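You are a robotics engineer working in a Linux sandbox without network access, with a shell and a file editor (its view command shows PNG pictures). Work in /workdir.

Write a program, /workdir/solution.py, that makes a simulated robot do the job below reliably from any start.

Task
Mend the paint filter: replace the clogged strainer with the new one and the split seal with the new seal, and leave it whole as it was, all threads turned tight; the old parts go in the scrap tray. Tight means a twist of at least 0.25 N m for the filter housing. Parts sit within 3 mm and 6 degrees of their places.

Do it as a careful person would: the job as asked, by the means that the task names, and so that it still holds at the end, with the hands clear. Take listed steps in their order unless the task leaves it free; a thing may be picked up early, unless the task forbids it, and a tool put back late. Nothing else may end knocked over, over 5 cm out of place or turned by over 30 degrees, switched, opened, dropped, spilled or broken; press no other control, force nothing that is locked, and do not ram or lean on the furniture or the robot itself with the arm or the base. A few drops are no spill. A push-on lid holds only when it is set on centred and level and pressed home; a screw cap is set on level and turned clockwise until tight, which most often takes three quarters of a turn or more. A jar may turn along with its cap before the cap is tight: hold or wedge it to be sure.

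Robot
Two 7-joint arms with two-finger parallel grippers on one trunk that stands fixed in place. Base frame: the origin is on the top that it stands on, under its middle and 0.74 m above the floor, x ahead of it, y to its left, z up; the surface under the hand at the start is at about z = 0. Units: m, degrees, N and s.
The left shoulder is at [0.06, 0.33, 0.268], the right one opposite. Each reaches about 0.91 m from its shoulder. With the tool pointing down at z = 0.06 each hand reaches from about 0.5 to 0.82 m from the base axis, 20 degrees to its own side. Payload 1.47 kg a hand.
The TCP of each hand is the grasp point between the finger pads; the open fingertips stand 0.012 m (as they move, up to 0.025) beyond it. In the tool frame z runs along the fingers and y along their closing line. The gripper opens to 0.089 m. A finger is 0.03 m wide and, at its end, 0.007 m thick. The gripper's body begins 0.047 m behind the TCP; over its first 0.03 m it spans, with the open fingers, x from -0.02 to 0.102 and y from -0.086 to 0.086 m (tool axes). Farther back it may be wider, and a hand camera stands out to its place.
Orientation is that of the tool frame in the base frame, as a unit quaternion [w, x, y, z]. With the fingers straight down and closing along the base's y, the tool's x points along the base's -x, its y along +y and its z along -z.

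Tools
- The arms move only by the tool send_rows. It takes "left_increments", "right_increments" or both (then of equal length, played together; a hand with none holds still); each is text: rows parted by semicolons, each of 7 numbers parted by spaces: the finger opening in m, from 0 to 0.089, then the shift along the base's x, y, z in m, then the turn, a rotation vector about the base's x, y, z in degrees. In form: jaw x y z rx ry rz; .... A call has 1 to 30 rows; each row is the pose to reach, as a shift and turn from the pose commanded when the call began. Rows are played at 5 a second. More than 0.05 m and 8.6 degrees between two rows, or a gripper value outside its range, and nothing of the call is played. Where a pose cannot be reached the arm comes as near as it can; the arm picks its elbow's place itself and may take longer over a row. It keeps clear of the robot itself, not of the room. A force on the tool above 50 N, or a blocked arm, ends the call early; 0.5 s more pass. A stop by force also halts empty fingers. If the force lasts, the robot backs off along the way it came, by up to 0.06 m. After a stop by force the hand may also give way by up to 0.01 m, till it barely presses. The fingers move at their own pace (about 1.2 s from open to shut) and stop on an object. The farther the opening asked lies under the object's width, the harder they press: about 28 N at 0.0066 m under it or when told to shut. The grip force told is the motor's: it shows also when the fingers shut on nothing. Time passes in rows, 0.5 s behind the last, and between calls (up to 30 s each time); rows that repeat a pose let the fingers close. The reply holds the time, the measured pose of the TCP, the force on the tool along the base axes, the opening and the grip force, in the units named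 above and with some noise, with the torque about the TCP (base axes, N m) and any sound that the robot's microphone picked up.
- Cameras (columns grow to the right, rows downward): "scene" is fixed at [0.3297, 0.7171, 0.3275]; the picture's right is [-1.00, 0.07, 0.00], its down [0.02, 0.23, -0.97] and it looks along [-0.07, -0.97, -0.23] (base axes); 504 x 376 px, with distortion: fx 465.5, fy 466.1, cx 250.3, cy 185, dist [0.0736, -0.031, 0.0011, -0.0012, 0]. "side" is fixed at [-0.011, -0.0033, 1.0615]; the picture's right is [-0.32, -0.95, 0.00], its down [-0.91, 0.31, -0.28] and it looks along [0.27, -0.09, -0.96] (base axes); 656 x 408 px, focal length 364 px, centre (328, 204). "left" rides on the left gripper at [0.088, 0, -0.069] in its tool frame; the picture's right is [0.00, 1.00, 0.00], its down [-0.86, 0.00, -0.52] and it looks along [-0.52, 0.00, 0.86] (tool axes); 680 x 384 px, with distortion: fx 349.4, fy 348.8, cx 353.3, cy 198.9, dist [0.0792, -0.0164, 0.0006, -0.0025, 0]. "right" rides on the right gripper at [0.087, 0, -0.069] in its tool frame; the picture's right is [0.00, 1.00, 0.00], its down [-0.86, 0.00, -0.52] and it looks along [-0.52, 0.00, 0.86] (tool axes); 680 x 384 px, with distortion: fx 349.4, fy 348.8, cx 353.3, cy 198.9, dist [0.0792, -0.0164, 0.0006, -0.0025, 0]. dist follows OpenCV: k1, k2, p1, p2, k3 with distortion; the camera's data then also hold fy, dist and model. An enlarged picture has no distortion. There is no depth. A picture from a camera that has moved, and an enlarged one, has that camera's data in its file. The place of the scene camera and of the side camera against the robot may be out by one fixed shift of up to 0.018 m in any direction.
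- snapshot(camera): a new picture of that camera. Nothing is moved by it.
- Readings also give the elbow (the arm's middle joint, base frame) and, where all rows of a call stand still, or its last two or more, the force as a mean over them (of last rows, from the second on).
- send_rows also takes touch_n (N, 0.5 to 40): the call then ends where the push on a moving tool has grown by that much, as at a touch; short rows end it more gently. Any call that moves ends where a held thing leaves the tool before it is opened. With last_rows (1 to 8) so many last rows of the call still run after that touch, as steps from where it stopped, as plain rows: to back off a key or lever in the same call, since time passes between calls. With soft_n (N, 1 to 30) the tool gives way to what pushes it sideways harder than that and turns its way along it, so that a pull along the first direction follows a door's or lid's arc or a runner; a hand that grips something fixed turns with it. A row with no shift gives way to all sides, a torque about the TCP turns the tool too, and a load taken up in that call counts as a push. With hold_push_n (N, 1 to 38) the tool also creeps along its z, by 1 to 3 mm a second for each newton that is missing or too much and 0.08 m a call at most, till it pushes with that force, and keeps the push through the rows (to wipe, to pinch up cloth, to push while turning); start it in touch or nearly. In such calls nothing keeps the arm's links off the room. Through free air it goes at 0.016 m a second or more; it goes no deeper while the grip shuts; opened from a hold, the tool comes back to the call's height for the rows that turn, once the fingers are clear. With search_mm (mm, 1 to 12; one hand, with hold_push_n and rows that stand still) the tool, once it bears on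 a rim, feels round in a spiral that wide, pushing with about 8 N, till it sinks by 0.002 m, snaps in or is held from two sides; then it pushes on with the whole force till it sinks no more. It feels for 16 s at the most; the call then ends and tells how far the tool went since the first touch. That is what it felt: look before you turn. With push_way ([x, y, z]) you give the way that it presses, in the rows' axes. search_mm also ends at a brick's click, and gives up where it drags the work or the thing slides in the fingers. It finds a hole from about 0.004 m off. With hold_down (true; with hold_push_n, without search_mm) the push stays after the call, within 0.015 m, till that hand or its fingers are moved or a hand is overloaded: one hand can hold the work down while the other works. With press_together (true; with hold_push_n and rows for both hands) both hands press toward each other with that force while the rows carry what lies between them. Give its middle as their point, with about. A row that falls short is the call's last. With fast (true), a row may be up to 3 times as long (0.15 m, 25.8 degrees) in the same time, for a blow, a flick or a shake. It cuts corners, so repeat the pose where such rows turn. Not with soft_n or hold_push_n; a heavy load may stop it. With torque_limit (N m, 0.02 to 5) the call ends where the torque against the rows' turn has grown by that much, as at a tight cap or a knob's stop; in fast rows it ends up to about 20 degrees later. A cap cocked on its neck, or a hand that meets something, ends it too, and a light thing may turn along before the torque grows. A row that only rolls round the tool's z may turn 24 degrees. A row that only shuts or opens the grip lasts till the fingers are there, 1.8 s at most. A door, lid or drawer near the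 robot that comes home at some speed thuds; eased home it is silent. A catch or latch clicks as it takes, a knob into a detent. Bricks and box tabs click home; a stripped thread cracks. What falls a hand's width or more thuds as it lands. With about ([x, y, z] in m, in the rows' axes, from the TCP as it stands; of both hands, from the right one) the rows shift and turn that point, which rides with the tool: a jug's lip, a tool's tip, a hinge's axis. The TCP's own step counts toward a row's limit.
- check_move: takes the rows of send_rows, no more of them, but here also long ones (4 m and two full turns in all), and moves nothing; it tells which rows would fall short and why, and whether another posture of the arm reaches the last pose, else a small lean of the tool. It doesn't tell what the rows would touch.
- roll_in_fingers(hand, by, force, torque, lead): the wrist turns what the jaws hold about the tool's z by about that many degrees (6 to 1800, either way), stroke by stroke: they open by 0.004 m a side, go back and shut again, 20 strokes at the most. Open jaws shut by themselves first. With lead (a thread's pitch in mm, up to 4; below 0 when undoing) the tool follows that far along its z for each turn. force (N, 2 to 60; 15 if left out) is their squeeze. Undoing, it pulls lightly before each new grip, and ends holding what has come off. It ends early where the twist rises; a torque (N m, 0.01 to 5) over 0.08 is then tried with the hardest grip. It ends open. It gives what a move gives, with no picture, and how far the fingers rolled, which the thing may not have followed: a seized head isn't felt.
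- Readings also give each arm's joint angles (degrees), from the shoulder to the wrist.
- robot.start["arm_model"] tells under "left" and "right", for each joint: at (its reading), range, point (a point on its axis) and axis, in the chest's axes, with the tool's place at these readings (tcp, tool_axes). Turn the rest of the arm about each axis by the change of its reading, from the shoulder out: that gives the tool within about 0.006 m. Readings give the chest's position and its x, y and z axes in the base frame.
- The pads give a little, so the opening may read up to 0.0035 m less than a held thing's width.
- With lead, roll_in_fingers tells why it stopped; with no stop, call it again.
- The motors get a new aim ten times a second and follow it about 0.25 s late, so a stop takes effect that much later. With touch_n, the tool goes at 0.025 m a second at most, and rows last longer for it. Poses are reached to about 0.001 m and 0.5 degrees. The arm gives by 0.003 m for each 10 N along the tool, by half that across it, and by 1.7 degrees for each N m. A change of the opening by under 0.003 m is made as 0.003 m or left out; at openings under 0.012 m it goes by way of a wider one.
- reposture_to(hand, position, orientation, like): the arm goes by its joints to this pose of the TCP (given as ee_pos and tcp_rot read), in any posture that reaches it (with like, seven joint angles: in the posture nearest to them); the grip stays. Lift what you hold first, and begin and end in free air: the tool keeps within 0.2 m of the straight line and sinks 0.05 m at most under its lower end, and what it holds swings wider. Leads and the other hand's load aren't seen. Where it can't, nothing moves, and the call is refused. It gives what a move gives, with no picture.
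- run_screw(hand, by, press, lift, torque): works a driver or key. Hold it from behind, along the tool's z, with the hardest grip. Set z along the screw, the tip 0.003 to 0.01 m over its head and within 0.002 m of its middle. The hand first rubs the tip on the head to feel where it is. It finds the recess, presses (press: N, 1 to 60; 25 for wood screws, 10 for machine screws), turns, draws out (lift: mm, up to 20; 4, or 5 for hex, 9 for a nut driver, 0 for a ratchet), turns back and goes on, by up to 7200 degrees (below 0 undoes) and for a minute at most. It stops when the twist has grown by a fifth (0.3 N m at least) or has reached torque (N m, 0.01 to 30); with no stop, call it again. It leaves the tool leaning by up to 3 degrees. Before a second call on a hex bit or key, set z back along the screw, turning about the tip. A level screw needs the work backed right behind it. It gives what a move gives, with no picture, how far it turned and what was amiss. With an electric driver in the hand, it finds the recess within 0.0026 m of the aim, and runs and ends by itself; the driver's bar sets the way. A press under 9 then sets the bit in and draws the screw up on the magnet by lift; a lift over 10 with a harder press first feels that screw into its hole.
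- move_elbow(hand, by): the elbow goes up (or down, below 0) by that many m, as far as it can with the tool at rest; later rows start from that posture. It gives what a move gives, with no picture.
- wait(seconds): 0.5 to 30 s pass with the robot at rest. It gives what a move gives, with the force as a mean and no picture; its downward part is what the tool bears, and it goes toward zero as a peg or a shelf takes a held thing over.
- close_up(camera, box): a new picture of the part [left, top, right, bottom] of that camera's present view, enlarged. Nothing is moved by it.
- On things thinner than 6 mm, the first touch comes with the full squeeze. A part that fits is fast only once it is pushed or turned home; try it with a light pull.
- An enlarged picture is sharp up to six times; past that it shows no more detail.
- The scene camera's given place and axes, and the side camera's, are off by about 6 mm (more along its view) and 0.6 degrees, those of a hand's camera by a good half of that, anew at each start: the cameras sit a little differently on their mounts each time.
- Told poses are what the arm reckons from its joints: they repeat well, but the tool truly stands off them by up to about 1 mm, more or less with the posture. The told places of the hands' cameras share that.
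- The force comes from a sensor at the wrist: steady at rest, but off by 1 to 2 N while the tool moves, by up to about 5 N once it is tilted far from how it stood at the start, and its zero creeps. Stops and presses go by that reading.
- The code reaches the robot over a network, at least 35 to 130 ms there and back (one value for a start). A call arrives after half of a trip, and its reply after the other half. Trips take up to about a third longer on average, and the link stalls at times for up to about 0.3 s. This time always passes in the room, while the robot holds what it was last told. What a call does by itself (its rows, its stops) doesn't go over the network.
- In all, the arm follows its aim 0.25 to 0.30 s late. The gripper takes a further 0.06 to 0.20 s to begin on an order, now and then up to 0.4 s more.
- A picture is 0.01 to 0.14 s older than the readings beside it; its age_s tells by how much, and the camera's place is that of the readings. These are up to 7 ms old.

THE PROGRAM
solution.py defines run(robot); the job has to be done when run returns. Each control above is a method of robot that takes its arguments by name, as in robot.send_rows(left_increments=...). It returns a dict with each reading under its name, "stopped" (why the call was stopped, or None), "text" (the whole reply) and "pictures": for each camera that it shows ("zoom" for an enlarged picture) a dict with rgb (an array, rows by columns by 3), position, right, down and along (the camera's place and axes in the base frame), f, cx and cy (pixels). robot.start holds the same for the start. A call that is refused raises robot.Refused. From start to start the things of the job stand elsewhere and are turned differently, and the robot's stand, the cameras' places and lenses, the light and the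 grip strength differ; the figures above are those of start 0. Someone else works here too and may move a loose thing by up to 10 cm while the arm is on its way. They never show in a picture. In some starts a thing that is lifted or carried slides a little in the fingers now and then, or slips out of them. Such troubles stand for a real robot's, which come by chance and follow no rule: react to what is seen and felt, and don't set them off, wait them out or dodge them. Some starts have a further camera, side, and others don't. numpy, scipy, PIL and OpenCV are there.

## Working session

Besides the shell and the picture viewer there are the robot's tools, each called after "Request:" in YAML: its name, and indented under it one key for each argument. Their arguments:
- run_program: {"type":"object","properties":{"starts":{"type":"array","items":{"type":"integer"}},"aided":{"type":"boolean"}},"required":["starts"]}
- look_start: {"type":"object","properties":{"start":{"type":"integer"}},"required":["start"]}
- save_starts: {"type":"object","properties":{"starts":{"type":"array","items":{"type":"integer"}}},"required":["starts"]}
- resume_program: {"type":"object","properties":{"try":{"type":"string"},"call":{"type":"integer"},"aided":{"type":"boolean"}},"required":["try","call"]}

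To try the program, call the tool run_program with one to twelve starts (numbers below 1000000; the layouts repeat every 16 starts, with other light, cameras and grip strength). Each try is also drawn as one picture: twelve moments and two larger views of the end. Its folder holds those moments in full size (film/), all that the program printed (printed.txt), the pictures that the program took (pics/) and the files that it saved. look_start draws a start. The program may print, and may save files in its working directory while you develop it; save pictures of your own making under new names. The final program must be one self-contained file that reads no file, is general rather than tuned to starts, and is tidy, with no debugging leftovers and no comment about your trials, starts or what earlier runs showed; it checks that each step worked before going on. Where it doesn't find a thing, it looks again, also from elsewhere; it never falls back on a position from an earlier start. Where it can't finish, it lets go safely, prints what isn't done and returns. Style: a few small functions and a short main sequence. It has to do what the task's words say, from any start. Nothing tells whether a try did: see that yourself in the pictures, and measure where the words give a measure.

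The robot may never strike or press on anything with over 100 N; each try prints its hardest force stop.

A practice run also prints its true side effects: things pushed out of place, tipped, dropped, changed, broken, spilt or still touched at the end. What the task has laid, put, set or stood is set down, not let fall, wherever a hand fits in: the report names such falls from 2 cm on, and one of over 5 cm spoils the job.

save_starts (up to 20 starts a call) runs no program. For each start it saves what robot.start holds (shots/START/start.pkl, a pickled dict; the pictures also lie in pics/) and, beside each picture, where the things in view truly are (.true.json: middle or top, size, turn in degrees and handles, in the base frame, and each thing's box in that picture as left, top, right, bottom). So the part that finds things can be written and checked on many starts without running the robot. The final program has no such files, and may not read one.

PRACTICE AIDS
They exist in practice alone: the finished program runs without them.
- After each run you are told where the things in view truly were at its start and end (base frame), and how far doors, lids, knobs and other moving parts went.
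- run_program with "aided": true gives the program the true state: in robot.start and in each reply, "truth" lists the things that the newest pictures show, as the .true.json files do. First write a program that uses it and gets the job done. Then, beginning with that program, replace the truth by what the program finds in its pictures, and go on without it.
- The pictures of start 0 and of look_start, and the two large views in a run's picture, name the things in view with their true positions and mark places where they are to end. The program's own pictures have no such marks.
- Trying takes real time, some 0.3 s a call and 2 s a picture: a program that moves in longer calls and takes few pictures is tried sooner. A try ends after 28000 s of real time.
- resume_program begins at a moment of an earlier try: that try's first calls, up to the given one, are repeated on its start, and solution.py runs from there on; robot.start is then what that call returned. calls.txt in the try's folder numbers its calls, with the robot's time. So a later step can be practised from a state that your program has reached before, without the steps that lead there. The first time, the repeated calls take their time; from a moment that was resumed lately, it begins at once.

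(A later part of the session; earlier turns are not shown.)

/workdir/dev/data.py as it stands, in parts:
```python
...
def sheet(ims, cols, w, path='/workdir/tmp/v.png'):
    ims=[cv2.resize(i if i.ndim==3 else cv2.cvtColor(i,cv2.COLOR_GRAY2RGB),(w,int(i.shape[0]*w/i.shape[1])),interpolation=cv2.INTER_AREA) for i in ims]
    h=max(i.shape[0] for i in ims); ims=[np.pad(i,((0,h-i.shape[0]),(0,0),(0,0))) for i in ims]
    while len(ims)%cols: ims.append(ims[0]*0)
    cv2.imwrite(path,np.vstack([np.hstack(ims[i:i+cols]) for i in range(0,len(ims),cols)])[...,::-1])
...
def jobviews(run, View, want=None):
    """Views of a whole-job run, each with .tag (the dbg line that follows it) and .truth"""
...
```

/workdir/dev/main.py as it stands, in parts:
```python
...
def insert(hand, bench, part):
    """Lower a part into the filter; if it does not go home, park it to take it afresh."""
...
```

```bash
cd /workdir && cat dev/wrap.py dev/slipper.py dev/st.sh dev/mk.sh dev/data.py dev/ed.py; ls runs | tail -30
```

```text
# ---- development wrapper ----
import pickle as _pickle, time as _time, builtins as _b
class _Spy:
    def __init__(s, robot):
        s._r = robot; s.start = robot.start; s.Refused = robot.Refused; s.n = 0; s.f = open('log.txt', 'w'); s.truth = {}; s.seenmove = set(); s.fresh = set(); s.last = {}
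        s.keep('start', robot.start)
    def keep(s, name, r):
        if 'truth' in r:
            t = r['truth']; t = t['things'] if isinstance(t, dict) else t
            new = {th['name']: th for th in t if 'centre' in th}
            for k, th in new.items():
                o = s.truth.get(k)
                if o and k in ('scrap tray', 'leaflet', 'new seal', 'new strainer') and k not in s.seenmove and np.linalg.norm(np.subtract(o['centre'], th['centre'])) > 0.004 and abs(o['centre'][2] - th['centre'][2]) < 0.01:
                    s.f.write(f">> MOVED {k} {o['centre']} -> {th['centre']} yaw {o['yaw']}->{th['yaw']}\n"); s.seenmove.add(k)
            s.truth.update(new); s.fresh = set(new)
        if r.get('pictures'):
            q = dict(r); q['last'] = s.last; q['pictures'] = {k: {a: b for a, b in v.items() if a != 'rgb'} | {'png': cv2.imencode('.png', v['rgb'][..., ::-1])[1]} for k, v in r['pictures'].items()}
            _pickle.dump(q, open(f'v{s.n:03d}.pkl', 'wb'))
    def __getattr__(s, name):
        def call(**k):
            s.n += 1
            a = {x: (y.split(';')[-1].strip() + f' /{y.count(";") + 1}' if x.endswith('increments') else y) for x, y in k.items()}
            try: r = getattr(s._r, name)(**k)
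            except s.Refused as e:
                s.f.write(f'#{s.n} {name} {a} REFUSED {e}\n'); s.f.flush(); raise
            h = k.get('hand') or ('right' if 'right_increments' in k or k.get('camera') == 'right' else 'left')
            extra = ' | '.join(l for l in r['text'].split('\n') if not l.startswith(('left_', 'right_', 'chest', 'clock', 'stops so', 'left joints', 'right joints')))
            if name == 'wait': pass
            elif name == 'snapshot': s.f.write(f'#{s.n} snap {k["camera"]}\n')
            elif h + '_ee_pos' in r:
                s.f.write(f"#{s.n} t={r['clock']} {name} {list(a.values())} p={r[h+'_ee_pos']} F={r[h+'_contact_force']} Tz={r[h+'_torque'][2]} gap={r[h+'_finger_gap']} g={r[h+'_grip_force']} q={[round(v) for v in r[h+'_joint angles']]} {extra}\n")
            else: s.f.write(f'#{s.n} {name} {a} {extra}\n')
            if 'left_ee_pos' in r: s.last = {x: y for x, y in r.items() if x.endswith(('ee_pos', 'tcp_rot', 'finger_gap'))}
            s.f.flush(); s.keep(name, r)
            return r
        return call
_run = run
def run(robot):
    global SPY
    SPY = _Spy(robot)
    def both(*a):
        _b.print(*a); SPY.f.write('>> ' + ' '.join(map(str, a)) + '\n'); SPY.f.flush()
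    globals()['print'] = both
    _run(SPY)
def dbg(*a):
    SPY.f.write('.. ' + ' '.join(str(np.round(x, 4)) if isinstance(x, (np.ndarray, float, np.floating)) else str(x) for x in a) + '\n'); SPY.f.flush()

def TRUE(name):
    name = name if name in SPY.truth else 'filter ' + name
    t = SPY.truth.get(name)
    return None if t is None else f"T{t['centre']}t{t['tilt']}" + ('' if name in SPY.fresh else '?')
def HELD(hand, part):
    name = part.name if part.name in SPY.truth else 'filter ' + part.name
    t = SPY.truth.get(name)
    if t is None: return None
    return f"inhand {np.round(hand.tool.inv().apply(t['centre'] - hand.position) * 1000, 1)} tilt {t['tilt']} gap {hand.read('finger_gap')}" + ('' if name in SPY.fresh else '?')

# ---- practice: let parts fall at a random moment of a carry ----
_SLIP = {'at': None, 'done': set()}
_lower, _play, _swing, _move = lower, Hand.play, Hand.swing, move
def _fall(hand, way):
    keep = hand.jaw; hand.jaw = min(float(hand.read('finger_gap')) + 0.012, OPEN); _SLIP['at'] = None
    _play(hand, [[*(way * (k + 1) * 0.02), 0, 0, 0] for k in range(3)]); hand.jaw = 0; _play(hand, [[0] * 6] * 3)
    dbg('INJECTED', hand.position)
    raise Slipped
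def lower(hand, bench, part, poses, near=0.02):
    if _SLIP['want'] and _SLIP['step'] not in _SLIP['done']:
        _SLIP['done'].add(_SLIP['step']); _SLIP['at'] = float(hand.reply['clock']) + _SLIP['rng'].uniform(0.8, 10.5)
    try: return _lower(hand, bench, part, poses, near)
    finally: _SLIP['at'] = None
def _p(self, rows, **o):
    if _SLIP['at'] is not None:
        n = int((_SLIP['at'] - float(self.reply['clock'])) / 0.2)
        if n < len(rows):
            if n > 0: _play(self, rows[:n], **o)
            _fall(self, np.zeros(3))
    return _play(self, rows, **o)
def _s(self, point, aim, joints):
    if _SLIP['at'] is not None and _SLIP['at'] - float(self.reply['clock']) < 2.5 and apart(point, self.position) > 0.07:
        way = unit(point - self.position); f = np.clip((_SLIP['at'] - float(self.reply['clock'])) / 2.5, 0.05, 1)
        _swing(self, self.position + f * (point - 0.06 * way - self.position), aim, joints)
        _fall(self, way)
    return _swing(self, point, aim, joints)
Hand.play, Hand.swing = _p, _s
def move(hand, bench, part, put):
    if 'rng' not in _SLIP: _SLIP['rng'] = np.random.default_rng(int(abs(hand.robot.start['pictures']['left']['position'][0]) * 1e6) + int(_time.time()))
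    _SLIP['step'] = (part.name, put.__name__); _SLIP['want'] = _SLIP['rng'].random() < CHANCE
    dbg('STEP', *_SLIP['step'])
    _move(hand, bench, part, put)
CHANCE = 0.4
#!/bin/bash
grep -E "^(\.\.|>> [^M])|REFUSED|fell short|short|left the tool|its limit|blocked" /workdir/runs/$1/log.txt | grep -vE "^\.\.   (cand|pose |tray)|^\.\. (survey|axis)" | sed -E 's/np\.float64//g; s/array//g; s/ +/ /g; s/ q=\[[^]]*\]//; s/ F \[.*//; s/reposture_to \[.(left|right)., \[[^]]*\], \[[^]]*\], \[[^]]*\]\]/repo \1/' | cut -c1-${2:-170}
#!/bin/bash
cd /workdir/dev; cat main.py $1 wrap.py > /workdir/solution.py; python3 -c "import ast;ast.parse(open('/workdir/solution.py').read())"
import pickle, glob, cv2, numpy as np
def load(run):
    out=[]
    for f in sorted(glob.glob(f'/workdir/runs/{run}/v*.pkl')):
        r=pickle.load(open(f,'rb')); r['n']=int(f.split('/v')[-1][:-4])
        for p in r['pictures'].values(): p['rgb']=cv2.imdecode(p.pop('png'),1)[...,::-1].copy()
        out.append(r)
    return out
def truth(r):
    t=r.get('truth',[]); t=t['things'] if isinstance(t,dict) else t
    return {th['name']:th for th in t if 'centre' in th}
def sheet(ims, cols, w, path='/workdir/tmp/v.png'):
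    ims=[cv2.resize(i if i.ndim==3 else cv2.cvtColor(i,cv2.COLOR_GRAY2RGB),(w,int(i.shape[0]*w/i.shape[1])),interpolation=cv2.INTER_AREA) for i in ims]
    h=max(i.shape[0] for i in ims); ims=[np.pad(i,((0,h-i.shape[0]),(0,0),(0,0))) for i in ims]
    while len(ims)%cols: ims.append(ims[0]*0)
    cv2.imwrite(path,np.vstack([np.hstack(ims[i:i+cols]) for i in range(0,len(ims),cols)])[...,::-1])
RUNS=['012_start0','013_start17','012_start2','013_start19','013_start4','013_start21','013_start22','013_start7','013_start8','013_start9','013_start10','012_start11','013_start12','013_start13','012_start14','013_start15']
def alltruth(R):
    T={}
    for r in R: T.update(truth(r))
    return T
def views(R, View, gap=0.0887):
    from scipy.spatial.transform import Rotation
    s=R[0]; out=[]
    for r in R[1:]:
        side=list(r['pictures'])[0]
        if side not in('left','right'): continue
        A=lambda p: Rotation.from_matrix(np.array([p['right'],p['down'],p['along']]).T)
        p0=s['pictures'][side]; T0=Rotation.from_quat(s[side+'_tcp_rot'],scalar_first=True); p=r['pictures'][side]
        tool=A(p)*A(p0).inv()*T0; tcp=p['position']-tool.apply(T0.inv().apply(np.array(p0['position'])-s[side+'_ee_pos']))
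        v=View(p,tcp,tool,r.get('gap',gap)); v.side=side; v.n=r['n']; v.truth=truth(r); out.append(v)
    return out
import re
def jobviews(run, View, want=None):
    """Views of a whole-job run, each with .tag (the dbg line that follows it) and .truth"""
    from scipy.spatial.transform import Rotation
    L=open(f'/workdir/runs/{run}/log.txt').read().split('\n'); tags={}; bias=np.zeros(3); pend=[]
    for l in L:
        m=re.match(r'#(\d+) snap (\w+)',l)
        if m: pend.append(int(m[1])); tags[int(m[1])]=[m[2],'',bias]
        elif l.startswith('.. ') and not l.startswith('..  '):
            for n in pend: tags[n][1]=l[3:]
            pend=[]
            m=re.search(r'bias \[([^]]*)\]',l)
            if m: bias=np.array([float(x) for x in m[1].split()])
    out=[]
    for n,(side,tag,b) in tags.items():
        if want and not re.match(want,tag): continue
        r=pickle.load(open(f'/workdir/runs/{run}/v{n:03d}.pkl','rb')); p=r['pictures'][side]; p['rgb']=cv2.imdecode(p.pop('png'),1)[...,::-1].copy(); q=r['last']
        v=View(p,np.array(q[side+'_ee_pos']),Rotation.from_quat(q[side+'_tcp_rot'],scalar_first=True),q[side+'_finger_gap'],b)
        v.rgb=p['rgb']; v.tag=tag; v.n=n; v.side=side; v.truth={k.replace('filter ',''):t for k,t in truth(r).items()}; out.append(v)
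    return out
def rectify(v,foot,half,z0,z1,px=0.0002):
    """Picture on the upright plane through the part's axis that faces the camera"""
    import main
    d=v.eye-foot; d[2]=0; d/=np.linalg.norm(d); s=np.cross([0,0,1],d)
    u,z=np.meshgrid(np.arange(-half,half,px),np.arange(z1,z0,-px))
    P=foot+u[...,None]*s+z[...,None]*np.array([0,0,1.]); m=v.project(P).astype(np.float32)
    return cv2.remap(v.rgb,m[...,0],m[...,1],cv2.INTER_CUBIC)
class Ed:
    def __init__(s, f='/workdir/dev/main.py'): s.f=f; s.s=open(f).read()
    def swap(s,old,new):
        assert s.s.count(old)==1,(s.s.count(old),old)
        s.s=s.s.replace(old,new)
    def between(s,a,b,new):
        assert s.s.count(a)==1,(s.s.count(a),a)
        i=s.s.index(a); j=s.s.index(b,i+1) if b else len(s.s)
        s.s=s.s[:i]+new+s.s[j:]
    def __enter__(s): return s
    def __exit__(s,t,*a):
        if t is None: open(s.f,'w').write(s.s)
015_start8
015_start9
016_start14
016_start2
017_start17
017_start24
017_start25
017_start27
017_start29
017_start31
018_start32
018_start33
018_start34
018_start36
018_start37
018_start38
018_start39
018_start43
018_start44
018_start45
018_start46
018_start47
019_start48
019_start49
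020_start50
020_start51
020_start52
020_start53
020_start54
020_start64
```

```bash
cd /workdir && dev/st.sh 020_start64 190 | grep -v "poses" | head -90
```

```text
.. STEP housing take_off
.. grasp housing True off [ 0.1 -0.45 0.8 ]
.. touch housing 1.9
.. let go housing True [ 0.2799 -0.0497 0. ]
.. STEP retainer park
.. grasp retainer True off [-0.4 -0.35 0.5 ]
.. touch retainer 0.4
.. let go retainer True [0.3402 0.0905 0. ]
.. STEP clogged strainer scrap
.. grasp clogged strainer True off [-0.4 -0.25 -0.1 ]
.. INJECTED [0.1941 0.1648 0.2641]
.. slipped clogged strainer [0.1941 0.1648 0.2641]
.. far clogged strainer 0.22 0.1051 0.4415 0.4629 [0.1952 0.1661 0.0376] T[0.194, 0.164, 0.039]t0
.. near clogged strainer 0.1051 0.4629 [0.1952 0.1661 0.0376] 0.5755 -171.5892 T[0.194, 0.164, 0.039]t0
.. STEP core park
.. grasp core True off [-0.3 0.25 0.2 ]
.. INJECTED [ 0.2698 -0.1277 0.29 ]
.. slipped core [ 0.2698 -0.1277 0.29 ]
.. far core 0.22 0.0564 0.7151 0.2686 [ 0.291 -0.0638 0.0434] T[0.316, -0.058, 0.008]t90
.. near core 0.0402 0.2197 [ 0.2798 -0.0844 0.0465] 18.9232 159.083 T[0.316, -0.058, 0.008]t90
.. grasp core False off [-0.0693 -0.1358 64.8129]
.. far core 0.22 0.1256 0.4489 0.4451 [0.2129 0.1384 0.0339] T[0.316, -0.058, 0.008]t90
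.. near core 0.0144 0.2465 [0.1968 0.1653 0.0429] 5.5862 164.5999 T[0.316, -0.058, 0.008]t90
.. grasp core False off [ 0.4442 -0.3837 0.1018]
.. far core 0.22 0.07 0.5361 0.2909 [ 0.3115 -0.0185 0.0378] T[0.316, -0.058, 0.008]t90
.. far core 0.42 0.0865 0.7843 0.317 [ 0.3101 -0.0346 0.044 ] T[0.316, -0.058, 0.008]t90
.. near core 0.0189 0.1497 [ 0.2697 -0.0464 0.0452] 8.7255 172.6308 T[0.316, -0.058, 0.008]t90
.. far core 0.42 0.1001 0.6501 0.3933 [ 0.3323 -0.1843 0.0317] T[0.316, -0.058, 0.008]t90?
.. near core 0.0278 0.2198 [ 0.3191 -0.2102 0.0481] 16.3612 161.3154 T[0.316, -0.058, 0.008]t90
.. grasp core False off [-0.0739 -0.2138 0.0169]
.. far core 0.22 0.0354 0.7647 0.2067 [ 0.2997 -0.0832 0.0485] T[0.316, -0.058, 0.008]t90?
#269 t=530.6 send_rows ['0.08900 0.00000 0.00000 0.20030 -0.05411 0.10102 -0.10740 /22'] p=[0.3303, -0.2142, 0.394] F=[0.0, 0.0, 0.1] Tz=0.0 gap=0.0889 g=0.1 left hand out of reach, approach
.. far core 0.42 0.2171 0.7692 0.5712 [0.1854 0.1993 0.0399] T[0.316, -0.058, 0.008]t90
.. near core 0.0191 0.2992 [0.1974 0.167 0.0487] 9.8101 -157.6942 T[0.316, -0.058, 0.008]t90
.. grasp core False off [ 0.2634 -0.0342 -0.1861]
.. far core 0.22 0.0816 0.6142 0.3098 [ 0.317 -0.0103 0.0392] T[0.316, -0.058, 0.008]t90
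.. near core 0.0184 0.1422 [ 0.2703 -0.0559 0.0477] 11.8825 135.48 T[0.316, -0.058, 0.008]t90
.. far core 0.42 0.0946 0.696 0.3327 [ 0.3181 -0.025 0.0436] T[0.316, -0.058, 0.008]t90
.. near core 0.0181 0.1503 [ 0.2879 -0.0814 0.0471] 12.0578 78.827 T[0.316, -0.058, 0.008]t90
.. far core 0.42 0.074 0.7677 0.4218 [0.21 0.1772 0.0418] T[0.316, -0.058, 0.008]t90?
.. near core 0.022 0.305 [0.1974 0.167 0.0478] 10.0345 -162.4804 T[0.316, -0.058, 0.008]t90
.. grasp core False off [ 0.1726 0.1467 -0.3292]
.. far core 0.22 0.0646 0.5499 0.276 [ 0.3112 -0.0183 0.0386] T[0.316, -0.058, 0.008]t90
.. far core 0.42 0.0957 0.7856 0.338 [ 0.3104 -0.0356 0.0435] T[0.316, -0.058, 0.008]t90
.. near core 0.0283 0.1828 [ 0.2734 -0.038 0.0459] 10.2603 -164.7044 T[0.316, -0.058, 0.008]t90
.. far core 0.42 0.0795 0.766 0.4609 [0.1781 0.158 0.0452] T[0.316, -0.058, 0.008]t90
.. near core 0.0155 0.2316 [0.2012 0.163 0.0451] 8.1761 -90.8389 T[0.316, -0.058, 0.008]t90
.. grasp core False off [ 0.0119 -0.165 0.4577]
.. far core 0.22 0.066 0.5772 0.2809 [ 0.311 -0.0172 0.0392] T[0.316, -0.058, 0.008]t90
.. far core 0.42 0.092 0.7851 0.3263 [ 0.3177 -0.0252 0.0437] T[0.316, -0.058, 0.008]t90
.. near core 0.0191 0.1468 [ 0.2734 -0.041 0.0477] 9.9692 -179.5318 T[0.316, -0.058, 0.008]t90
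.. far core 0.42 0.0799 0.7508 0.4393 [0.2123 0.1803 0.0435] T[0.316, -0.058, 0.008]t90?
.. near core 0.0209 0.3034 [0.1988 0.1688 0.0478] 9.4636 -159.3037 T[0.316, -0.058, 0.008]t90
.. grasp core False off [ 0.3594 -0.2799 -0.5427]
.. far core 0.22 0.0619 0.6212 0.2802 [ 0.3086 -0.028 0.0338] T[0.316, -0.058, 0.008]t90
.. far core 0.42 0.0932 0.7754 0.3286 [ 0.3101 -0.0353 0.0433] T[0.316, -0.058, 0.008]t90
.. near core 0.0315 0.1985 [ 0.2827 -0.0816 0.0455] 15.7306 139.4911 T[0.316, -0.058, 0.008]t90
.. far core 0.42 0.1229 0.6183 0.4317 [ 0.3328 -0.1819 0.0349] T[0.316, -0.058, 0.008]t90
.. near core 0.0293 0.2223 [ 0.3209 -0.209 0.048 ] 16.0089 159.3278 T[0.316, -0.058, 0.008]t90
.. grasp core False off [-0.0282 -0.3045 -0.218 ]
.. far core 0.22 0.11 0.768 0.3655 [ 0.317 -0.0537 0.0061] T[0.316, -0.058, 0.008]t90
.. near core 0.023 0.1606 [ 0.2886 -0.0698 0.0465] 0.851 80.6532 T[0.316, -0.058, 0.008]t90
.. far core 0.42 0.2322 0.7535 0.6367 [0.1866 0.2005 0.0411] T[0.316, -0.058, 0.008]t90
.. near core 0.0201 0.3205 [0.1985 0.1701 0.0484] 10.3533 -137.0937 T[0.316, -0.058, 0.008]t90
.. grasp core False off [-0.1752 -0.7194 -0.1068]
>> Stopped: the core could not be put in its place. Not done: park the core, scrap the split seal, insert the new seal, insert the core, insert the new strainer, insert the retainer, screw o
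```

```bash
cd /workdir && dev/st.sh 020_start50 190 | grep -v "poses" | head -90
```

```text
.. STEP housing take_off
.. grasp housing True off [0.25 0.05 0.5 ]
.. touch housing 2.3
.. let go housing True [0.2204 0.0102 0. ]
.. STEP retainer park
.. grasp retainer True off [-0.05 -0.45 0.2 ]
.. touch retainer 0.3
.. let go retainer True [0.3192 0.2697 0. ]
.. STEP clogged strainer scrap
.. grasp clogged strainer True off [-0.15 0.25 0.5 ]
.. INJECTED [0.3742 0.0926 0.2241]
.. slipped clogged strainer [0.3742 0.0926 0.2241]
.. far clogged strainer 0.22 0.0442 0.6 0.2899 [0.3743 0.0925 0.1062] T[0.375, 0.092, 0.106]t0
.. far clogged strainer 0.42 0.0558 0.3494 0.3334 [0.4745 0.1894 0.0491] T[0.375, 0.092, 0.106]t0
.. near clogged strainer 0.0642 0.3477 [0.4761 0.1829 0.0375] 0.5064 161.9823 T[0.375, 0.092, 0.106]t0
.. grasp clogged strainer True off [-0.1792 0.2344 -0.3 ]
.. touch clogged strainer -0.4
.. let go clogged strainer True [0.5607 0.4492 0. ]
.. tray (([0.55 , 0.397, 0. ]), 45) T[0.551, 0.396, 0.018]t0
.. STEP core park
.. grasp core False off [-0.25 -0.55 0.3 ]
.. far core 0.22 0.0734 0.5418 0.3185 [ 0.3924 -0.1265 0.0431] T[0.375, 0.092, 0.104]t0
.. far core 0.42 0.1574 0.6201 0.5117 [0.5662 0.48 0.0378] T[0.375, 0.092, 0.104]t0
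.. near core 0.0229 0.2133 [0.5047 0.4592 0.0086] 89.5106 45.061 T[0.375, 0.092, 0.104]t0?
.. grasp core False off [ 0.6211 -0.2003 1.6091]
.. far core 0.22 0.0527 0.6 0.2857 [0.3849 0.1491 0.0884] T[0.375, 0.092, 0.104]t0?
.. far core 0.42 0.0723 0.7301 0.321 [ 0.4398 -0.0917 0.0349] T[0.375, 0.092, 0.104]t0?
.. near core 0.0256 0.1996 [ 0.4056 -0.1357 0.0225] 71.7971 -139.1314 T[0.375, 0.092, 0.104]t0?
.. far core 0.42 0.0564 0.692 0.2596 [ 0.4012 -0.0202 0.0381] T[0.375, 0.092, 0.104]t0?
.. near core 0.0288 0.2056 [0.3587 0.0104 0.0298] 88.8228 132.6893 T[0.375, 0.092, 0.104]t0?
.. far core 0.42 0.0539 0.6476 0.2601 [0.4031 0.1598 0.0368] T[0.375, 0.092, 0.104]t0?
.. near core 0.0364 0.2329 [0.359 0.1128 0.047 ] 8.2304 173.4995 T[0.375, 0.092, 0.104]t0
.. grasp core False off [ 0.4766 0.857 12.1112]
.. far core 0.22 0.083 0.4646 0.3119 [0.5212 0.0354 0.0367] T[0.375, 0.092, 0.104]t0
.. far core 0.42 0.1846 0.7569 0.5663 [0.5575 0.4907 0.0401] T[0.375, 0.092, 0.104]t0
.. near core 0.0242 0.2116 [0.5036 0.4778 0.0158] 81.0039 43.6341 T[0.375, 0.092, 0.104]t0?
.. grasp core False off [1.7499 1.2208 1.6091]
.. far core 0.22 0.0235 0.6949 0.2078 [0.471 0.4658 0.0177] T[0.375, 0.092, 0.104]t0?
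.. far core 0.42 0.0695 0.6537 0.2999 [0.2486 0.0495 0.0358] T[0.375, 0.092, 0.104]t0?
.. near core 0.0189 0.1462 [0.2316 0.0222 0.047 ] 10.1254 123.8961 T[0.375, 0.092, 0.104]t0
.. far core 0.42 0.0556 0.6905 0.2609 [ 0.4028 -0.0197 0.0395] T[0.375, 0.092, 0.104]t0?
.. near core 0.0265 0.1827 [0.3561 0.0103 0.025 ] 68.2636 126.2047 T[0.375, 0.092, 0.104]t0?
.. far core 0.42 0.0549 0.6672 0.3197 [0.372 0.1566 0.046 ] T[0.375, 0.092, 0.104]t0?
.. near core 0.0261 0.1999 [0.3587 0.1105 0.0456] 14.4886 158.3541 T[0.375, 0.092, 0.104]t0
.. far core 0.42 0.4601 0.6161 1.0091 [ 0.3681 -0.0058 0.0394] T[0.375, 0.092, 0.104]t0?
.. near core 0.0268 0.1845 [0.3552 0.0113 0.0242] 69.7639 126.4292 T[0.375, 0.092, 0.104]t0?
.. far core 0.42 0.0882 0.6 0.3335 [0.3619 0.0673 0.1003] T[0.375, 0.092, 0.104]t0?
.. near core 0.0492 0.2708 [0.3561 0.1129 0.0999] 33.0293 -52.8691 T[0.375, 0.092, 0.104]t0
.. grasp core False off [ 0.0591 0.3605 -0.1235]
.. far core 0.22 0.0957 0.5069 0.3393 [0.525 0.0353 0.0308] T[0.374, 0.092, 0.104]t0
.. near core 0.0636 0.2758 [0.5426 0.0245 0.038 ] 49.9044 -161.8301 T[0.374, 0.092, 0.104]t0
.. grasp core False off [-0.4403 0.7137 -0.0658]
.. far core 0.22 0.0581 0.4613 0.2765 [ 0.4063 -0.1546 0.0085] T[0.374, 0.092, 0.104]t0
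.. far core 0.42 0.0944 0.6 0.3814 [0.3624 0.0758 0.1016] T[0.374, 0.092, 0.104]t0?
.. near core 0.0571 0.3111 [0.3687 0.0743 0.1035] 24.5041 80.358 T[0.374, 0.092, 0.104]t0
.. grasp core False off [ 0.498 -0.2048 -0.051 ]
.. far core 0.22 0.0641 0.5088 0.2948 [ 0.4084 -0.2175 0.0277] T[0.374, 0.092, 0.104]t0
.. far core 0.42 0.0742 0.6 0.319 [0.3647 0.0997 0.1091] T[0.374, 0.092, 0.104]t0
.. near core 0.0516 0.2656 [0.3529 0.101 0.1016] 27.7474 -27.4956 T[0.374, 0.092, 0.104]t0
.. grasp core False off [ 0.3522 0.3471 -0.136 ]
.. far core 0.22 0.0727 0.5394 0.3098 [ 0.405 -0.1167 0.039 ] T[0.374, 0.092, 0.104]t0
.. far core 0.42 0.3566 0.7692 0.7965 [0.5519 0.5036 0.0385] T[0.374, 0.092, 0.104]t0
.. near core 0.0219 0.2025 [0.4935 0.4872 0.0182] 77.4673 41.8964 T[0.374, 0.092, 0.104]t0?
.. far core 0.42 0.0946 0.6 0.3656 [0.3601 0.0711 0.1012] T[0.374, 0.092, 0.104]t0
.. near core 0.0523 0.297 [0.3699 0.0775 0.1046] 21.9061 81.1365 T[0.374, 0.092, 0.104]t0
.. grasp core False off [ 0.2067 -0.3248 -0.1107]
.. far core 0.22 0.0514 0.6 0.2895 [0.3665 0.079 0.103 ] T[0.374, 0.092, 0.104]t0
.. far core 0.42 0.069 0.6 0.3064 [0.3646 0.1002 0.1086] T[0.374, 0.092, 0.104]t0
.. near core 0.0465 0.2545 [0.3545 0.1003 0.1034] 27.0392 -27.928 T[0.374, 0.092, 0.104]t0
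.. grasp core False off [0.3088 0.1462 0.0989]
>> Stopped: the core could not be put in its place. Not done: park the core, scrap the split seal, insert the new seal, insert the core, insert the new strainer, insert the retainer, screw o
```

```bash
cd /workdir && sed -n 296,326p dev/main.py; cat /tmp/n.py /tmp/w.py; du -sh runs; df -h /workdir | tail -1
```

```text
def find_pose(views, part, place):
    """How a part lies near a place: a swarm of guesses closes in on its colour and its outline."""
    random = np.random.default_rng(0)
    inside = colour_points(part)[0] - part.height / 2 * UP
    images = [view.colour(part.colour) * view.clear for view in views]
    kinds = random.choice([[1, 1, 1], [1, 1, 0.01], [0.01, 0.01, 1]], 40000, p=[0.45, 0.45, 0.1])
    axes = unit(random.normal(size=kinds.shape) * kinds)
    middles = place + random.choice(square(0.01 + part.height / 2, 0.002), len(axes)) + resting_height(part, axes)[:, None] * UP
    for spread, kept, brood in SWARM:
        points = middles[:, None] + inside @ frames(axes, UP + 0.01)
        pixels = [view.project(points) for view in views]
        seen = 0.3 + sum(sample(view.clear, at).mean(-1) for view, at in zip(views, pixels))
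        colour = sum(sample(image, at).mean(-1) for image, at in zip(images, pixels)) / seen
        feet = middles - axes * part.height / 2
        edges = 1 if len(axes) > 5000 else sum(view.edge_score(*outline(part, feet, axes, view.eye)) for view in views) / seen
        floating = middles[:, 2] - place[2] - resting_height(part, axes)
        scores = colour * edges ** 2 / (1 + np.minimum(abs(floating), 0.01) / 0.04)
        best = np.repeat(np.argsort(-scores)[:kept], brood)
        middles = middles[best] + random.normal(0, spread, (len(best), 3))
        axes = unit(axes[best] + random.normal(0, spread / max(part.height / 2, part.radius), (len(best), 3)))
    middle, axis = middles[0], axes[0]
    if ribs(views, middle, -axis) > ribs(views, middle, axis) if part is HOUSING else not part.knob and axis[2] < 0:
        axis = -axis
    dbg('  pose', part.name, place, middle, axis, colour[best[0]], edges[best[0]], scores.max())
    return Find(scores.max(), edges[best[0]], middle, axis)


def new_colour(views, earlier, part, places):
    """The places that show most of a part's colour that the earlier views did not."""
import sys,time,types; sys.path.insert(0,'/workdir/dev')
from data import *
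import main; from main import *
log=[]
main.dbg=lambda *a:log.append(a)
P={p.name:p for p in (HOUSING,RETAINER,CORE,NEW_STRAINER,NEW_SEAL,OLD_STRAINER,OLD_SEAL)}
ims=[]
for run in sorted(glob.glob('/workdir/runs/017_*')):
    run=run.split('/')[-1]
    V=jobviews(run,View,'fallen low'); seen=set()
    for v in V:
        if v.tag in seen: continue
        seen.add(v.tag)
        t=eval(v.tag[v.tag.index('{'):]); part=P[t['name'].replace('filter ','')]; c=np.array(t['centre'])
        if t['name'] not in {('filter '+k if k in('housing','core','retainer') else k) for k in v.truth} or c[2]<0 or (sys.argv[1:] and part.name not in sys.argv): continue
        U=[u for u in V if u.tag==v.tag]; t0=time.time()
        f=find_pose(U,part,at_height(c,0)+[0.005,-0.005,0]); axis=f.axis; foot=f.middle-axis*part.height/2
        H=part.height+(part.knob[1] if part.knob else 0)
        print(run[-7:],part.name.ljust(17),'true tilt',t['tilt'],'yaw',t['yaw'],'| tilt',round(np.degrees(np.arccos(axis[2]))),'az',round(azimuth(axis)),'err',np.round((foot+axis*H/2-c)*1000,1),np.round(log[-1][-3:],3),round(time.time()-t0,1), np.round([ribs(U,f.middle,a) for a in (axis,-axis)],3) if part is HOUSING else '')
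        u=U[0]; h=190 if part.height>0.05 else 90; p=u.project(c); k=200/h
        im=cv2.resize(cv2.getRectSubPix(u.rgb,(h,h),tuple(map(float,p))),(200,200),interpolation=cv2.INTER_CUBIC)
        pts,_,sh=outline(part,foot[None],axis[None],u.eye)
        for q in (u.project(pts[sh])-p)*k+99.5: cv2.circle(im,(int(round(q[0])),int(round(q[1]))),1,(0,255,0),-1)
        ims.append(im)
sheet(ims,9,200)
import sys,time,types; sys.path.insert(0,'/workdir/dev')
from data import *
import main; from main import *
log=[]
main.dbg=lambda *a:log.append(a)
P={p.name:p for p in (HOUSING,RETAINER,CORE,NEW_STRAINER,NEW_SEAL,OLD_STRAINER,OLD_SEAL)}
for run in sorted(glob.glob('/workdir/runs/017_*'))[int(sys.argv[1])::2]:
    run=run.split('/')[-1]
    S=jobviews(run,View,'axis')[:10]; b=Bench(S); b.take_loose_things_off_the_map()
    V=jobviews(run,View,'fallen high'); seen=set()
    for v in V:
        if v.tag in seen: continue
        seen.add(v.tag); U=[u for u in V if u.tag==v.tag]
        part=P[v.tag[12:v.tag.index(' [')]]; c=np.array(eval(v.tag.split('T')[1].split('t')[0])); t0=time.time()
        places=at_height(GRID[(apart(GRID,v.tcp)<0.5)&(b.ground<0.06)],0)
        out=''
        for place,sc in new_colour(U,S,part,places)+[(at_height(b.axis,part.seat),0)]:
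            f=find_pose(U,part,place); out+=f" | {'*' if apart(f.middle,c)<0.012 else ' '}{sc:.2f} c{log[-1][-3]:.2f} e{f.edges:.2f} s{f.score*1000:3.0f}"
        print(run[-2:],part.name[:12].ljust(12),f'{apart(c,v.tcp):.2f}',v.tag[-4:].rjust(5),out,flush=True)
2.2G	runs
/dev/vda        252G  3.7G   78G   5% /
```

```bash
cd /workdir && for r in runs/01[2-9]* runs/020*; do n=$(grep -c "left the tool" $r/log.txt); m=$(grep -c ">> MOVED" $r/log.txt); echo -n "$(basename $r):$n "; done; echo; cd dev; cat > /tmp/a.py <<'E'
import sys; sys.path.insert(0,'/workdir/dev')
import main, data, numpy as np, cv2
main.dbg=lambda *a:None
V=data.jobviews(sys.argv[1],main.View,sys.argv[2])
a,b=int(sys.argv[3]),int(sys.argv[4])
V=V[a:b]
for v in V: print(v.n,v.tag[:100])
data.sheet([v.rgb for v in V],3,600)
E
python3 /tmp/a.py 020_start64 'far core|near core' 0 9
```

```text
012_start0:0 012_start11:0 012_start14:0 012_start2:0 013_start10:0 013_start12:0 013_start13:0 013_start15:0 013_start17:0 013_start19:0 013_start21:0 013_start22:0 013_start4:0 013_start7:0 013_start8:0 013_start9:0 014_start0:0 014_start5:0 015_start1:0 015_start10:0 015_start11:0 015_start12:0 015_start14:0 015_start2:0 015_start3:0 015_start4:1 015_start6:0 015_start7:0 015_start8:0 015_start9:0 016_start14:0 016_start2:0 017_start17:1 017_start24:2 017_start25:0 017_start27:0 017_start29:0 017_start31:0 018_start32:0 018_start33:0 018_start34:1 018_start36:0 018_start37:0 018_start38:0 018_start39:0 018_start43:0 018_start44:0 018_start45:0 018_start46:1 018_start47:0 019_start48:0 019_start49:3 020_start50:0 020_start51:0 020_start52:1 020_start53:0 020_start54:0 020_start64:0 
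148 far core 0.22 0.0564 0.7151 0.2686 [ 0.291  -0.0638  0.0434] T[0.316, -0.058, 0.008]t90
151 far core 0.22 0.0564 0.7151 0.2686 [ 0.291  -0.0638  0.0434] T[0.316, -0.058, 0.008]t90
154 far core 0.22 0.0564 0.7151 0.2686 [ 0.291  -0.0638  0.0434] T[0.316, -0.058, 0.008]t90
158 near core 0.0402 0.2197 [ 0.2798 -0.0844  0.0465] 18.9232 159.083 T[0.316, -0.058, 0.008]t90
161 near core 0.0402 0.2197 [ 0.2798 -0.0844  0.0465] 18.9232 159.083 T[0.316, -0.058, 0.008]t90
164 near core 0.0402 0.2197 [ 0.2798 -0.0844  0.0465] 18.9232 159.083 T[0.316, -0.058, 0.008]t90
174 far core 0.22 0.1256 0.4489 0.4451 [0.2129 0.1384 0.0339] T[0.316, -0.058, 0.008]t90
177 far core 0.22 0.1256 0.4489 0.4451 [0.2129 0.1384 0.0339] T[0.316, -0.058, 0.008]t90
180 far core 0.22 0.1256 0.4489 0.4451 [0.2129 0.1384 0.0339] T[0.316, -0.058, 0.008]t90
```

View /workdir/tmp/v.png

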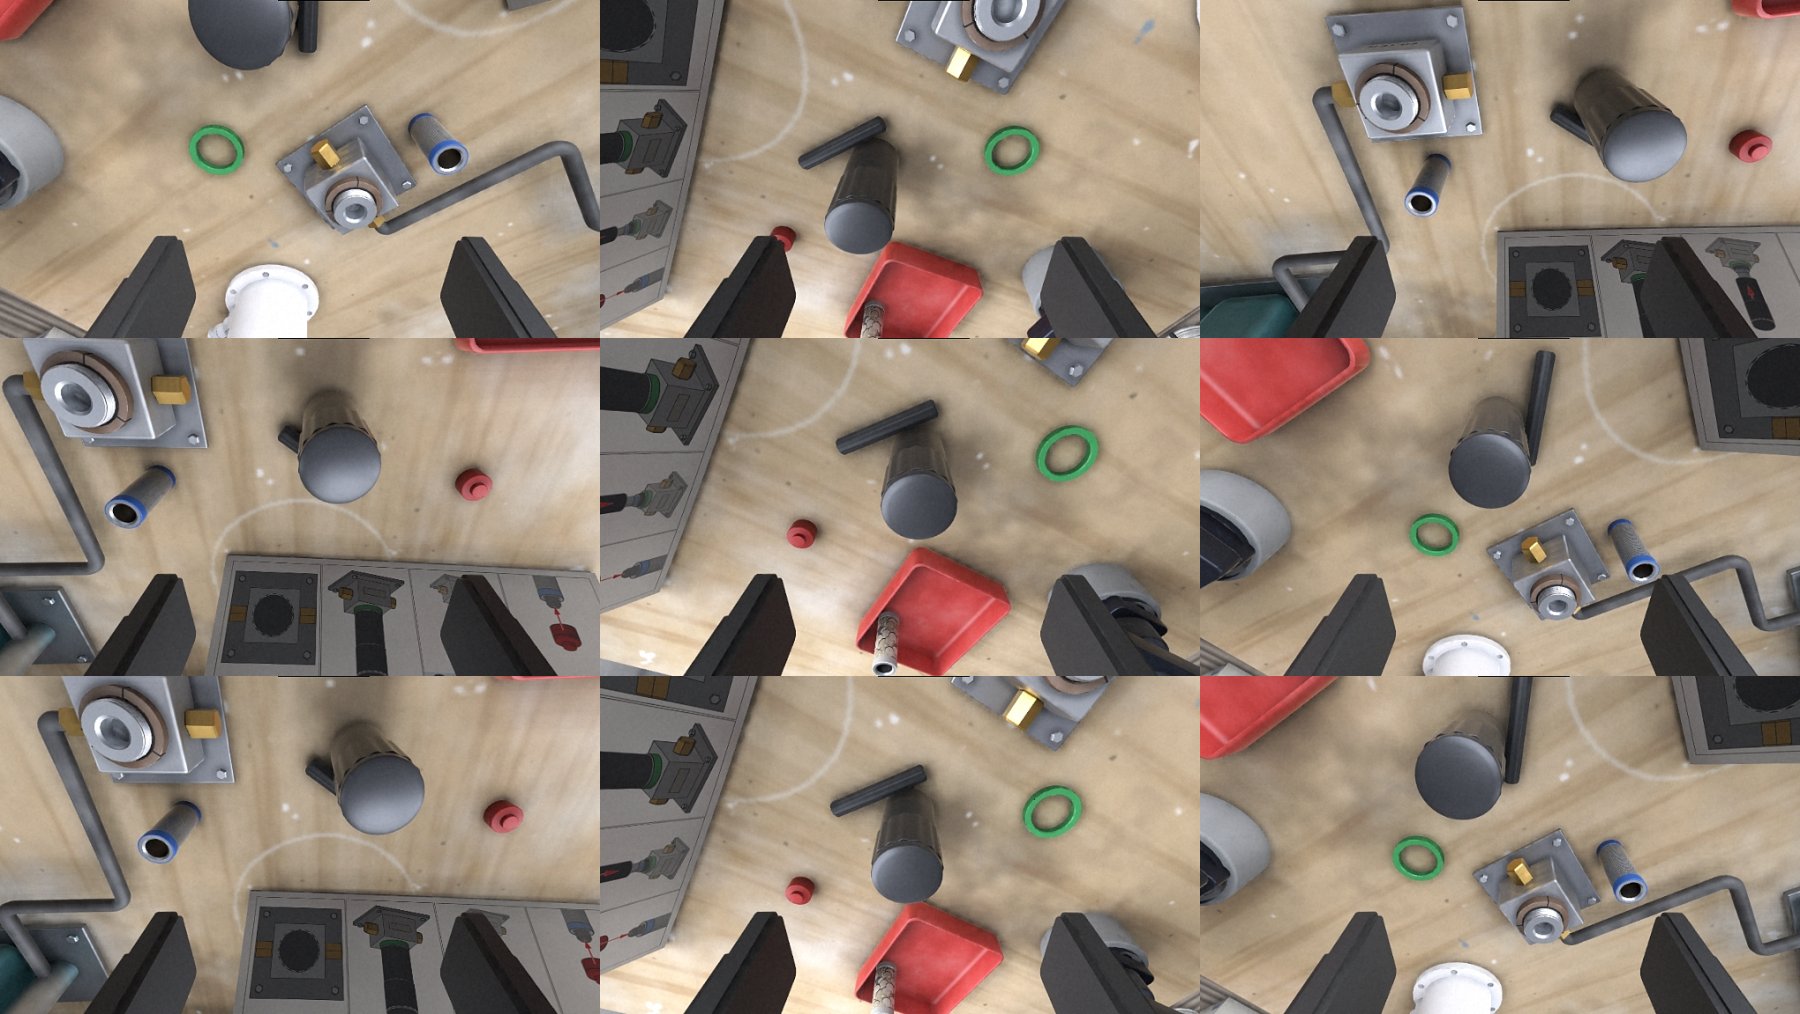

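```bash
cd /workdir && for s in 51 53; do echo == $s; dev/st.sh 020_start$s 170 | grep -vE "let go .* True|touch|STEP" | head -48; done
```

```text
== 51
.. poses housing 33 [(90, 0, 0.121), (-40, 0, 0.122), (140, 0, 0.124)]
.. grasp housing True off [ 0.65 -0.4 0.2 ]
.. poses housing 66 [(-90, 0, -0.048), (160, 0, -0.048), (-100, 0, -0.048)]
.. INJECTED [0.3001 0.0303 0.2898]
.. slipped housing [0.3001 0.0303 0.2898]
.. far housing 0.22 0.1113 0.8333 0.3979 [0.167 0.1523 0.0445] T[0.165, 0.151, 0.043]t107
.. near housing 0.1006 0.3494 [0.1663 0.1529 0.0435] 107.7555 159.4596 T[0.165, 0.151, 0.043]t107
.. poses housing 3 [(-138, -15, 1.32), (-138, 0, 1.361), (42, 0, 1.8)]
#119 t=220.4 send_rows ['0.06600 0.00002 0.00013 -0.13658 -0.04991 0.08313 -0.30752 /28', 6] p=[0.1443, 0.1589, 0.1] F=[-0.4, -0.3, 0.7] Tz=0.02 gap=0.066 g=0.0 left hand
#120 t=221.3 send_rows ['0.06600 -0.00018 0.00233 -0.04495 -0.37138 -0.31944 -0.21436 /10', 6] p=[0.1443, 0.159, 0.0988] F=[0.2, -0.4, 0.7] Tz=0.01 gap=0.066 g=0.1 left h
#121 t=222.4 send_rows ['0.06600 -0.00018 0.00223 -0.05175 -0.37138 -0.31944 -0.21436 /27', 6] p=[0.1442, 0.1589, 0.0984] F=[0.1, -0.3, 0.6] Tz=0.01 gap=0.066 g=0.1 left 
.. grasp housing False off [ 0.1753 -2.3291 51.3522]
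.. far housing 0.22 0.11 0.8859 0.3676 [0.1663 0.1528 0.0432] T[0.165, 0.151, 0.043]t107
.. near housing 0.1015 0.3523 [0.1664 0.1529 0.0432] 107.4902 159.8395 T[0.165, 0.151, 0.043]t107
.. poses housing 3 [(-137, -15, 1.326), (-137, 0, 1.354), (43, 0, 1.794)]
#148 t=279.2 send_rows ['0.06600 0.00018 0.00008 -0.13599 -0.07958 0.08831 0.29173 /28', 6] p=[0.1442, 0.1599, 0.1001] F=[0.0, -0.7, 0.2] Tz=0.03 gap=0.0657 g=0.0 left ha
#149 t=280.1 send_rows ['0.06600 -0.00012 0.00118 -0.04524 -0.23162 -0.36097 -0.06784 /11', 6] p=[0.1446, 0.1594, 0.0987] F=[0.2, -0.3, 0.5] Tz=0.02 gap=0.0657 g=0.0 left
#150 t=281.1 send_rows ['0.06600 -0.00052 0.00168 -0.05184 -0.23162 -0.36097 -0.06784 /27', 6] p=[0.1444, 0.1592, 0.0976] F=[0.0, -0.1, 0.1] Tz=0.0 gap=0.0657 g=0.0 left 
.. grasp housing False off [ 0.3198 -1.7815 50.6355]
.. far housing 0.22 0.1073 0.8882 0.3689 [0.1661 0.1525 0.044 ] T[0.165, 0.151, 0.043]t107
.. near housing 0.0999 0.3429 [0.1664 0.1532 0.0422] 108.0029 159.9169 T[0.165, 0.151, 0.043]t107
.. poses housing 3 [(-137, -15, 1.366), (-137, 0, 1.394), (43, 0, 1.834)]
#177 t=336.0 send_rows ['0.06600 0.00024 0.00020 -0.13716 0.05591 -0.05191 0.05049 /28', 6] p=[0.1445, 0.1598, 0.0992] F=[-0.1, -0.2, 0.1] Tz=0.02 gap=0.066 g=0.0 left ha
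#178 t=336.9 send_rows ['0.06600 -0.00036 0.00150 -0.04555 -0.39056 -0.21680 -0.35880 /11', 6] p=[0.1443, 0.16, 0.098] F=[-0.1, -0.4, 0.3] Tz=0.02 gap=0.066 g=0.2 left ha
#179 t=338.0 send_rows ['0.06600 -0.00016 0.00130 -0.05235 -0.50237 -0.19643 -0.37353 /28', 6] p=[0.1446, 0.1591, 0.0983] F=[0.0, -0.3, 0.2] Tz=0.02 gap=0.066 g=0.0 left 
.. grasp housing False off [ 0.4615 -2.3001 52.3468]
.. far housing 0.22 0.1101 0.8878 0.3686 [0.1666 0.1527 0.0438] T[0.165, 0.151, 0.043]t107
.. near housing 0.1017 0.3478 [0.1666 0.153 0.0429] 107.8156 159.6574 T[0.165, 0.151, 0.043]t107
.. poses housing 3 [(-137, -15, 1.342), (-137, 0, 1.37), (43, 0, 1.809)]
#206 t=393.0 send_rows ['0.06600 0.00008 0.00004 -0.13704 -0.31484 -0.09923 -0.13479 /28', 6] p=[0.145, 0.1602, 0.1032] F=[0.5, -0.1, 0.7] Tz=0.0 gap=0.066 g=0.0 left han
#207 t=394.1 send_rows ['0.06600 -0.00062 0.00104 -0.04880 -0.08537 -0.02598 0.00369 /11', 6] p=[0.144, 0.159, 0.0998] F=[0.4, -0.1, 0.3] Tz=0.0 gap=0.066 g=0.1 left hand
#208 t=395.1 send_rows ['0.06600 0.00038 0.00224 -0.05340 -0.17647 0.10635 -0.01373 /28', 6] p=[0.145, 0.1597, 0.0987] F=[0.3, 0.2, 0.8] Tz=0.0 gap=0.066 g=0.0 left hand 
.. grasp housing False off [ 0.4204 -1.4413 52.2028]
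.. far housing 0.22 0.1086 0.8718 0.3692 [0.1664 0.1527 0.0443] T[0.165, 0.151, 0.043]t107
.. near housing 0.0976 0.3538 [0.1662 0.1526 0.0442] 107.147 160.2805 T[0.165, 0.151, 0.043]t107
.. poses housing 3 [(-137, -15, 1.29), (-137, 0, 1.317), (43, 0, 1.756)]
#235 t=450.5 send_rows ['0.06600 0.00065 0.00026 -0.13915 -0.18849 0.09228 -0.21632 /28', 6] p=[0.1441, 0.1598, 0.1015] F=[0.5, -0.5, 0.5] Tz=0.02 gap=0.066 g=0.0 left ha
#236 t=451.6 send_rows ['0.06600 -0.00025 0.00086 -0.04550 -0.00481 -0.17151 -0.18163 /11', 6] p=[0.1443, 0.1589, 0.0983] F=[0.6, 0.3, 0.4] Tz=-0.01 gap=0.066 g=0.1 left 
#237 t=452.6 send_rows ['0.06600 -0.00045 0.00176 -0.05030 -0.37748 -0.23519 -0.13120 /27', 6] p=[0.1435, 0.1593, 0.0974] F=[0.0, -0.3, 0.6] Tz=0.03 gap=0.066 g=0.0 left 
.. grasp housing False off [-0.3458 -1.359 49.4011]
.. far housing 0.22 0.1117 0.8808 0.3666 [0.1669 0.1527 0.0437] T[0.165, 0.151, 0.043]t107
.. near housing 0.0998 0.3537 [0.1662 0.1528 0.0435] 107.6231 160.0125 T[0.165, 0.151, 0.043]t107
.. poses housing 3 [(-137, -15, 1.321), (-137, 0, 1.36), (43, 0, 1.8)]
#264 t=508.1 send_rows ['0.06600 0.00045 -0.00014 -0.13624 -0.00881 0.06014 -0.11635 /28', 6] p=[0.1437, 0.1596, 0.0997] F=[0.3, -0.3, 0.3] Tz=0.01 gap=0.066 g=0.0 left h
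#265 t=509.0 send_rows ['0.06600 0.00025 0.00126 -0.04464 -0.36985 -0.32121 0.33242 /10', 6] p=[0.1441, 0.1587, 0.0986] F=[0.3, 0.0, 0.3] Tz=0.01 gap=0.066 g=0.0 left han
#266 t=510.1 send_rows ['0.06600 -0.00015 0.00216 -0.05154 -0.48170 -0.30093 0.31771 /27', 6] p=[0.1441, 0.1587, 0.0976] F=[0.5, -0.2, 0.6] Tz=0.01 gap=0.066 g=0.1 left h
.. grasp housing False off [ 0.1472 -1.9627 50.9386]
.. far housing 0.22 0.1081 0.8842 0.3618 [0.1668 0.1525 0.0439] T[0.165, 0.151, 0.043]t107
== 53
.. poses housing 33 [(-70, 0, 0.123), (-150, 0, 0.123), (130, 0, 0.123)]
.. grasp housing True off [-0.1 -0.8 0.6]
.. poses housing 66 [(110, 0, -0.085), (120, 0, -0.085), (110, 0, -0.085)]
.. poses retainer 33 [(100, 0, 0.243), (-80, 0, 0.245), (120, 0, 0.252)]
.. grasp retainer True off [-0. -0.5 0.1]
.. poses retainer 66 [(-20, 0, -0.083), (-30, 0, -0.083), (140, 0, -0.083)]
.. INJECTED [0.3344 0.0356 0.2266]
.. slipped retainer [0.3344 0.0356 0.2266]
.. far retainer 0.22 0.0897 0.7832 0.3239 [0.4619 0.0412 0.0134] T[0.461, 0.045, 0.014]t90
.. near retainer 0.1221 0.3814 [0.4614 0.0398 0.0121] 88.9077 91.1726 T[0.461, 0.045, 0.014]t90
.. poses retainer 3 [(126, -15, 5.048), (126, 0, 5.135), (-54, 0, 6.484)]
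.. grasp retainer False off [ 0.9869 -0.4357 15.5896]
.. far retainer 0.22 0.1222 0.8846 0.3786 [0.4614 0.0394 0.0126] T[0.461, 0.045, 0.014]t90
.. near retainer 0.1222 0.3786 [0.4614 0.0394 0.0126] 90.8245 90.5578 T[0.461, 0.045, 0.014]t90
.. poses retainer 3 [(126, -15, 5.002), (126, 0, 5.161), (-54, 0, 6.496)]
.. grasp retainer True off [-0.1479 -0.6175 -0.8104]
.. tip retainer 60.0 0.0263 [ 0.2763 -0.006 0.961 ]
.. poses retainer 260 [(90, 60, -0.084), (90, 60, -0.082), (90, 60, -0.081)]
.. far retainer 0.22 0.1087 0.9091 0.3562 [ 0.2685 -0.0655 0.0058] T[0.27, -0.065, 0.011]t0
.. near retainer 0.1087 0.3562 [ 0.2685 -0.0655 0.0058] 0.7126 -108.6209 T[0.27, -0.065, 0.011]t0
.. poses retainer 33 [(-120, 0, 0.0), (-110, 0, 0.0), (-100, 0, 0.0)]
.. grasp retainer True off [ 0.4334 -0.1307 -0.1 ]
.. poses retainer 66 [(-120, 0, -0.084), (-110, 0, -0.084), (-100, 0, -0.084)]
.. poses clogged strainer 33 [(-60, 0, 0.219), (-120, 0, 0.221), (120, 0, 0.226)]
.. grasp clogged strainer True off [ 0.1 -0.3 0.2]
.. poses clogged strainer 198 [(80, 0, -0.138), (90, 0, -0.138), (40, 0, -0.138)]
.. tray (([0.424, 0.393, 0. ]), 156) T[0.424, 0.398, 0.018]t0
.. poses core 33 [(-120, 0, 0.0), (-130, 0, 0.0), (-110, 0, 0.0)]
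.. grasp core True off [-0. -0. -0.3]
.. poses core 66 [(-120, 0, -0.075), (-130, 0, -0.075), (-110, 0, -0.075)]
.. poses split seal 33 [(-70, 0, 0.032), (110, 0, 0.034), (-80, 0, 0.037)]
.. grasp split seal True off [ 0.6 -0.1 0.4]
.. poses split seal 198 [(-30, 0, 0.222), (-40, 0, 0.253), (-60, 0, 0.262)]
.. INJECTED [0.455 0.3792 0.2242]
.. slipped split seal [0.455 0.3792 0.2242]
.. far split seal 0.22 0.1922 0.7917 0.4717 [0.452 0.3792 0.0055] T[0.452, 0.381, 0.009]t0
.. near split seal 0.1922 0.4717 [0.452 0.3792 0.0055] 1.2492 160.5068 T[0.452, 0.381, 0.009]t0
.. locate new seal guess [0.2828 0.207 0. ] [0.2808 0.209 0. ] 3 T[0.282, 0.211, 0.005]t0
.. poses new seal 33 [(-120, 0, 0.0), (-130, 0, 0.0), (-140, 0, 0.0)]
.. grasp new seal True off [0.3 0.1 0.7]
.. poses new seal 33 [(-70, 0, 0.032), (110, 0, 0.034), (-80, 0, 0.037)]
.. locate core guess [ 0.2007 -0.1706 0. ] [ 0.2013 -0.1722 0. ] 3 T[0.202, -0.171, 0.048]t0
.. poses core 33 [(120, 0, 0.0), (130, 0, 0.0), (110, 0, 0.0)]
.. grasp core True off [-0.1 -0.4 0.5]
.. INJECTED [ 0.2014 -0.1723 0.2596]
.. slipped core [ 0.2014 -0.1723 0.2596]
.. far core 0.22 0.1171 0.8896 0.3607 [ 0.2025 -0.1723 0.0468] T[0.204, -0.172, 0.048]t0
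.. near core 0.1171 0.3607 [ 0.2025 -0.1723 0.0468] 0.8507 -9.1805 T[0.204, -0.172, 0.048]t0
```

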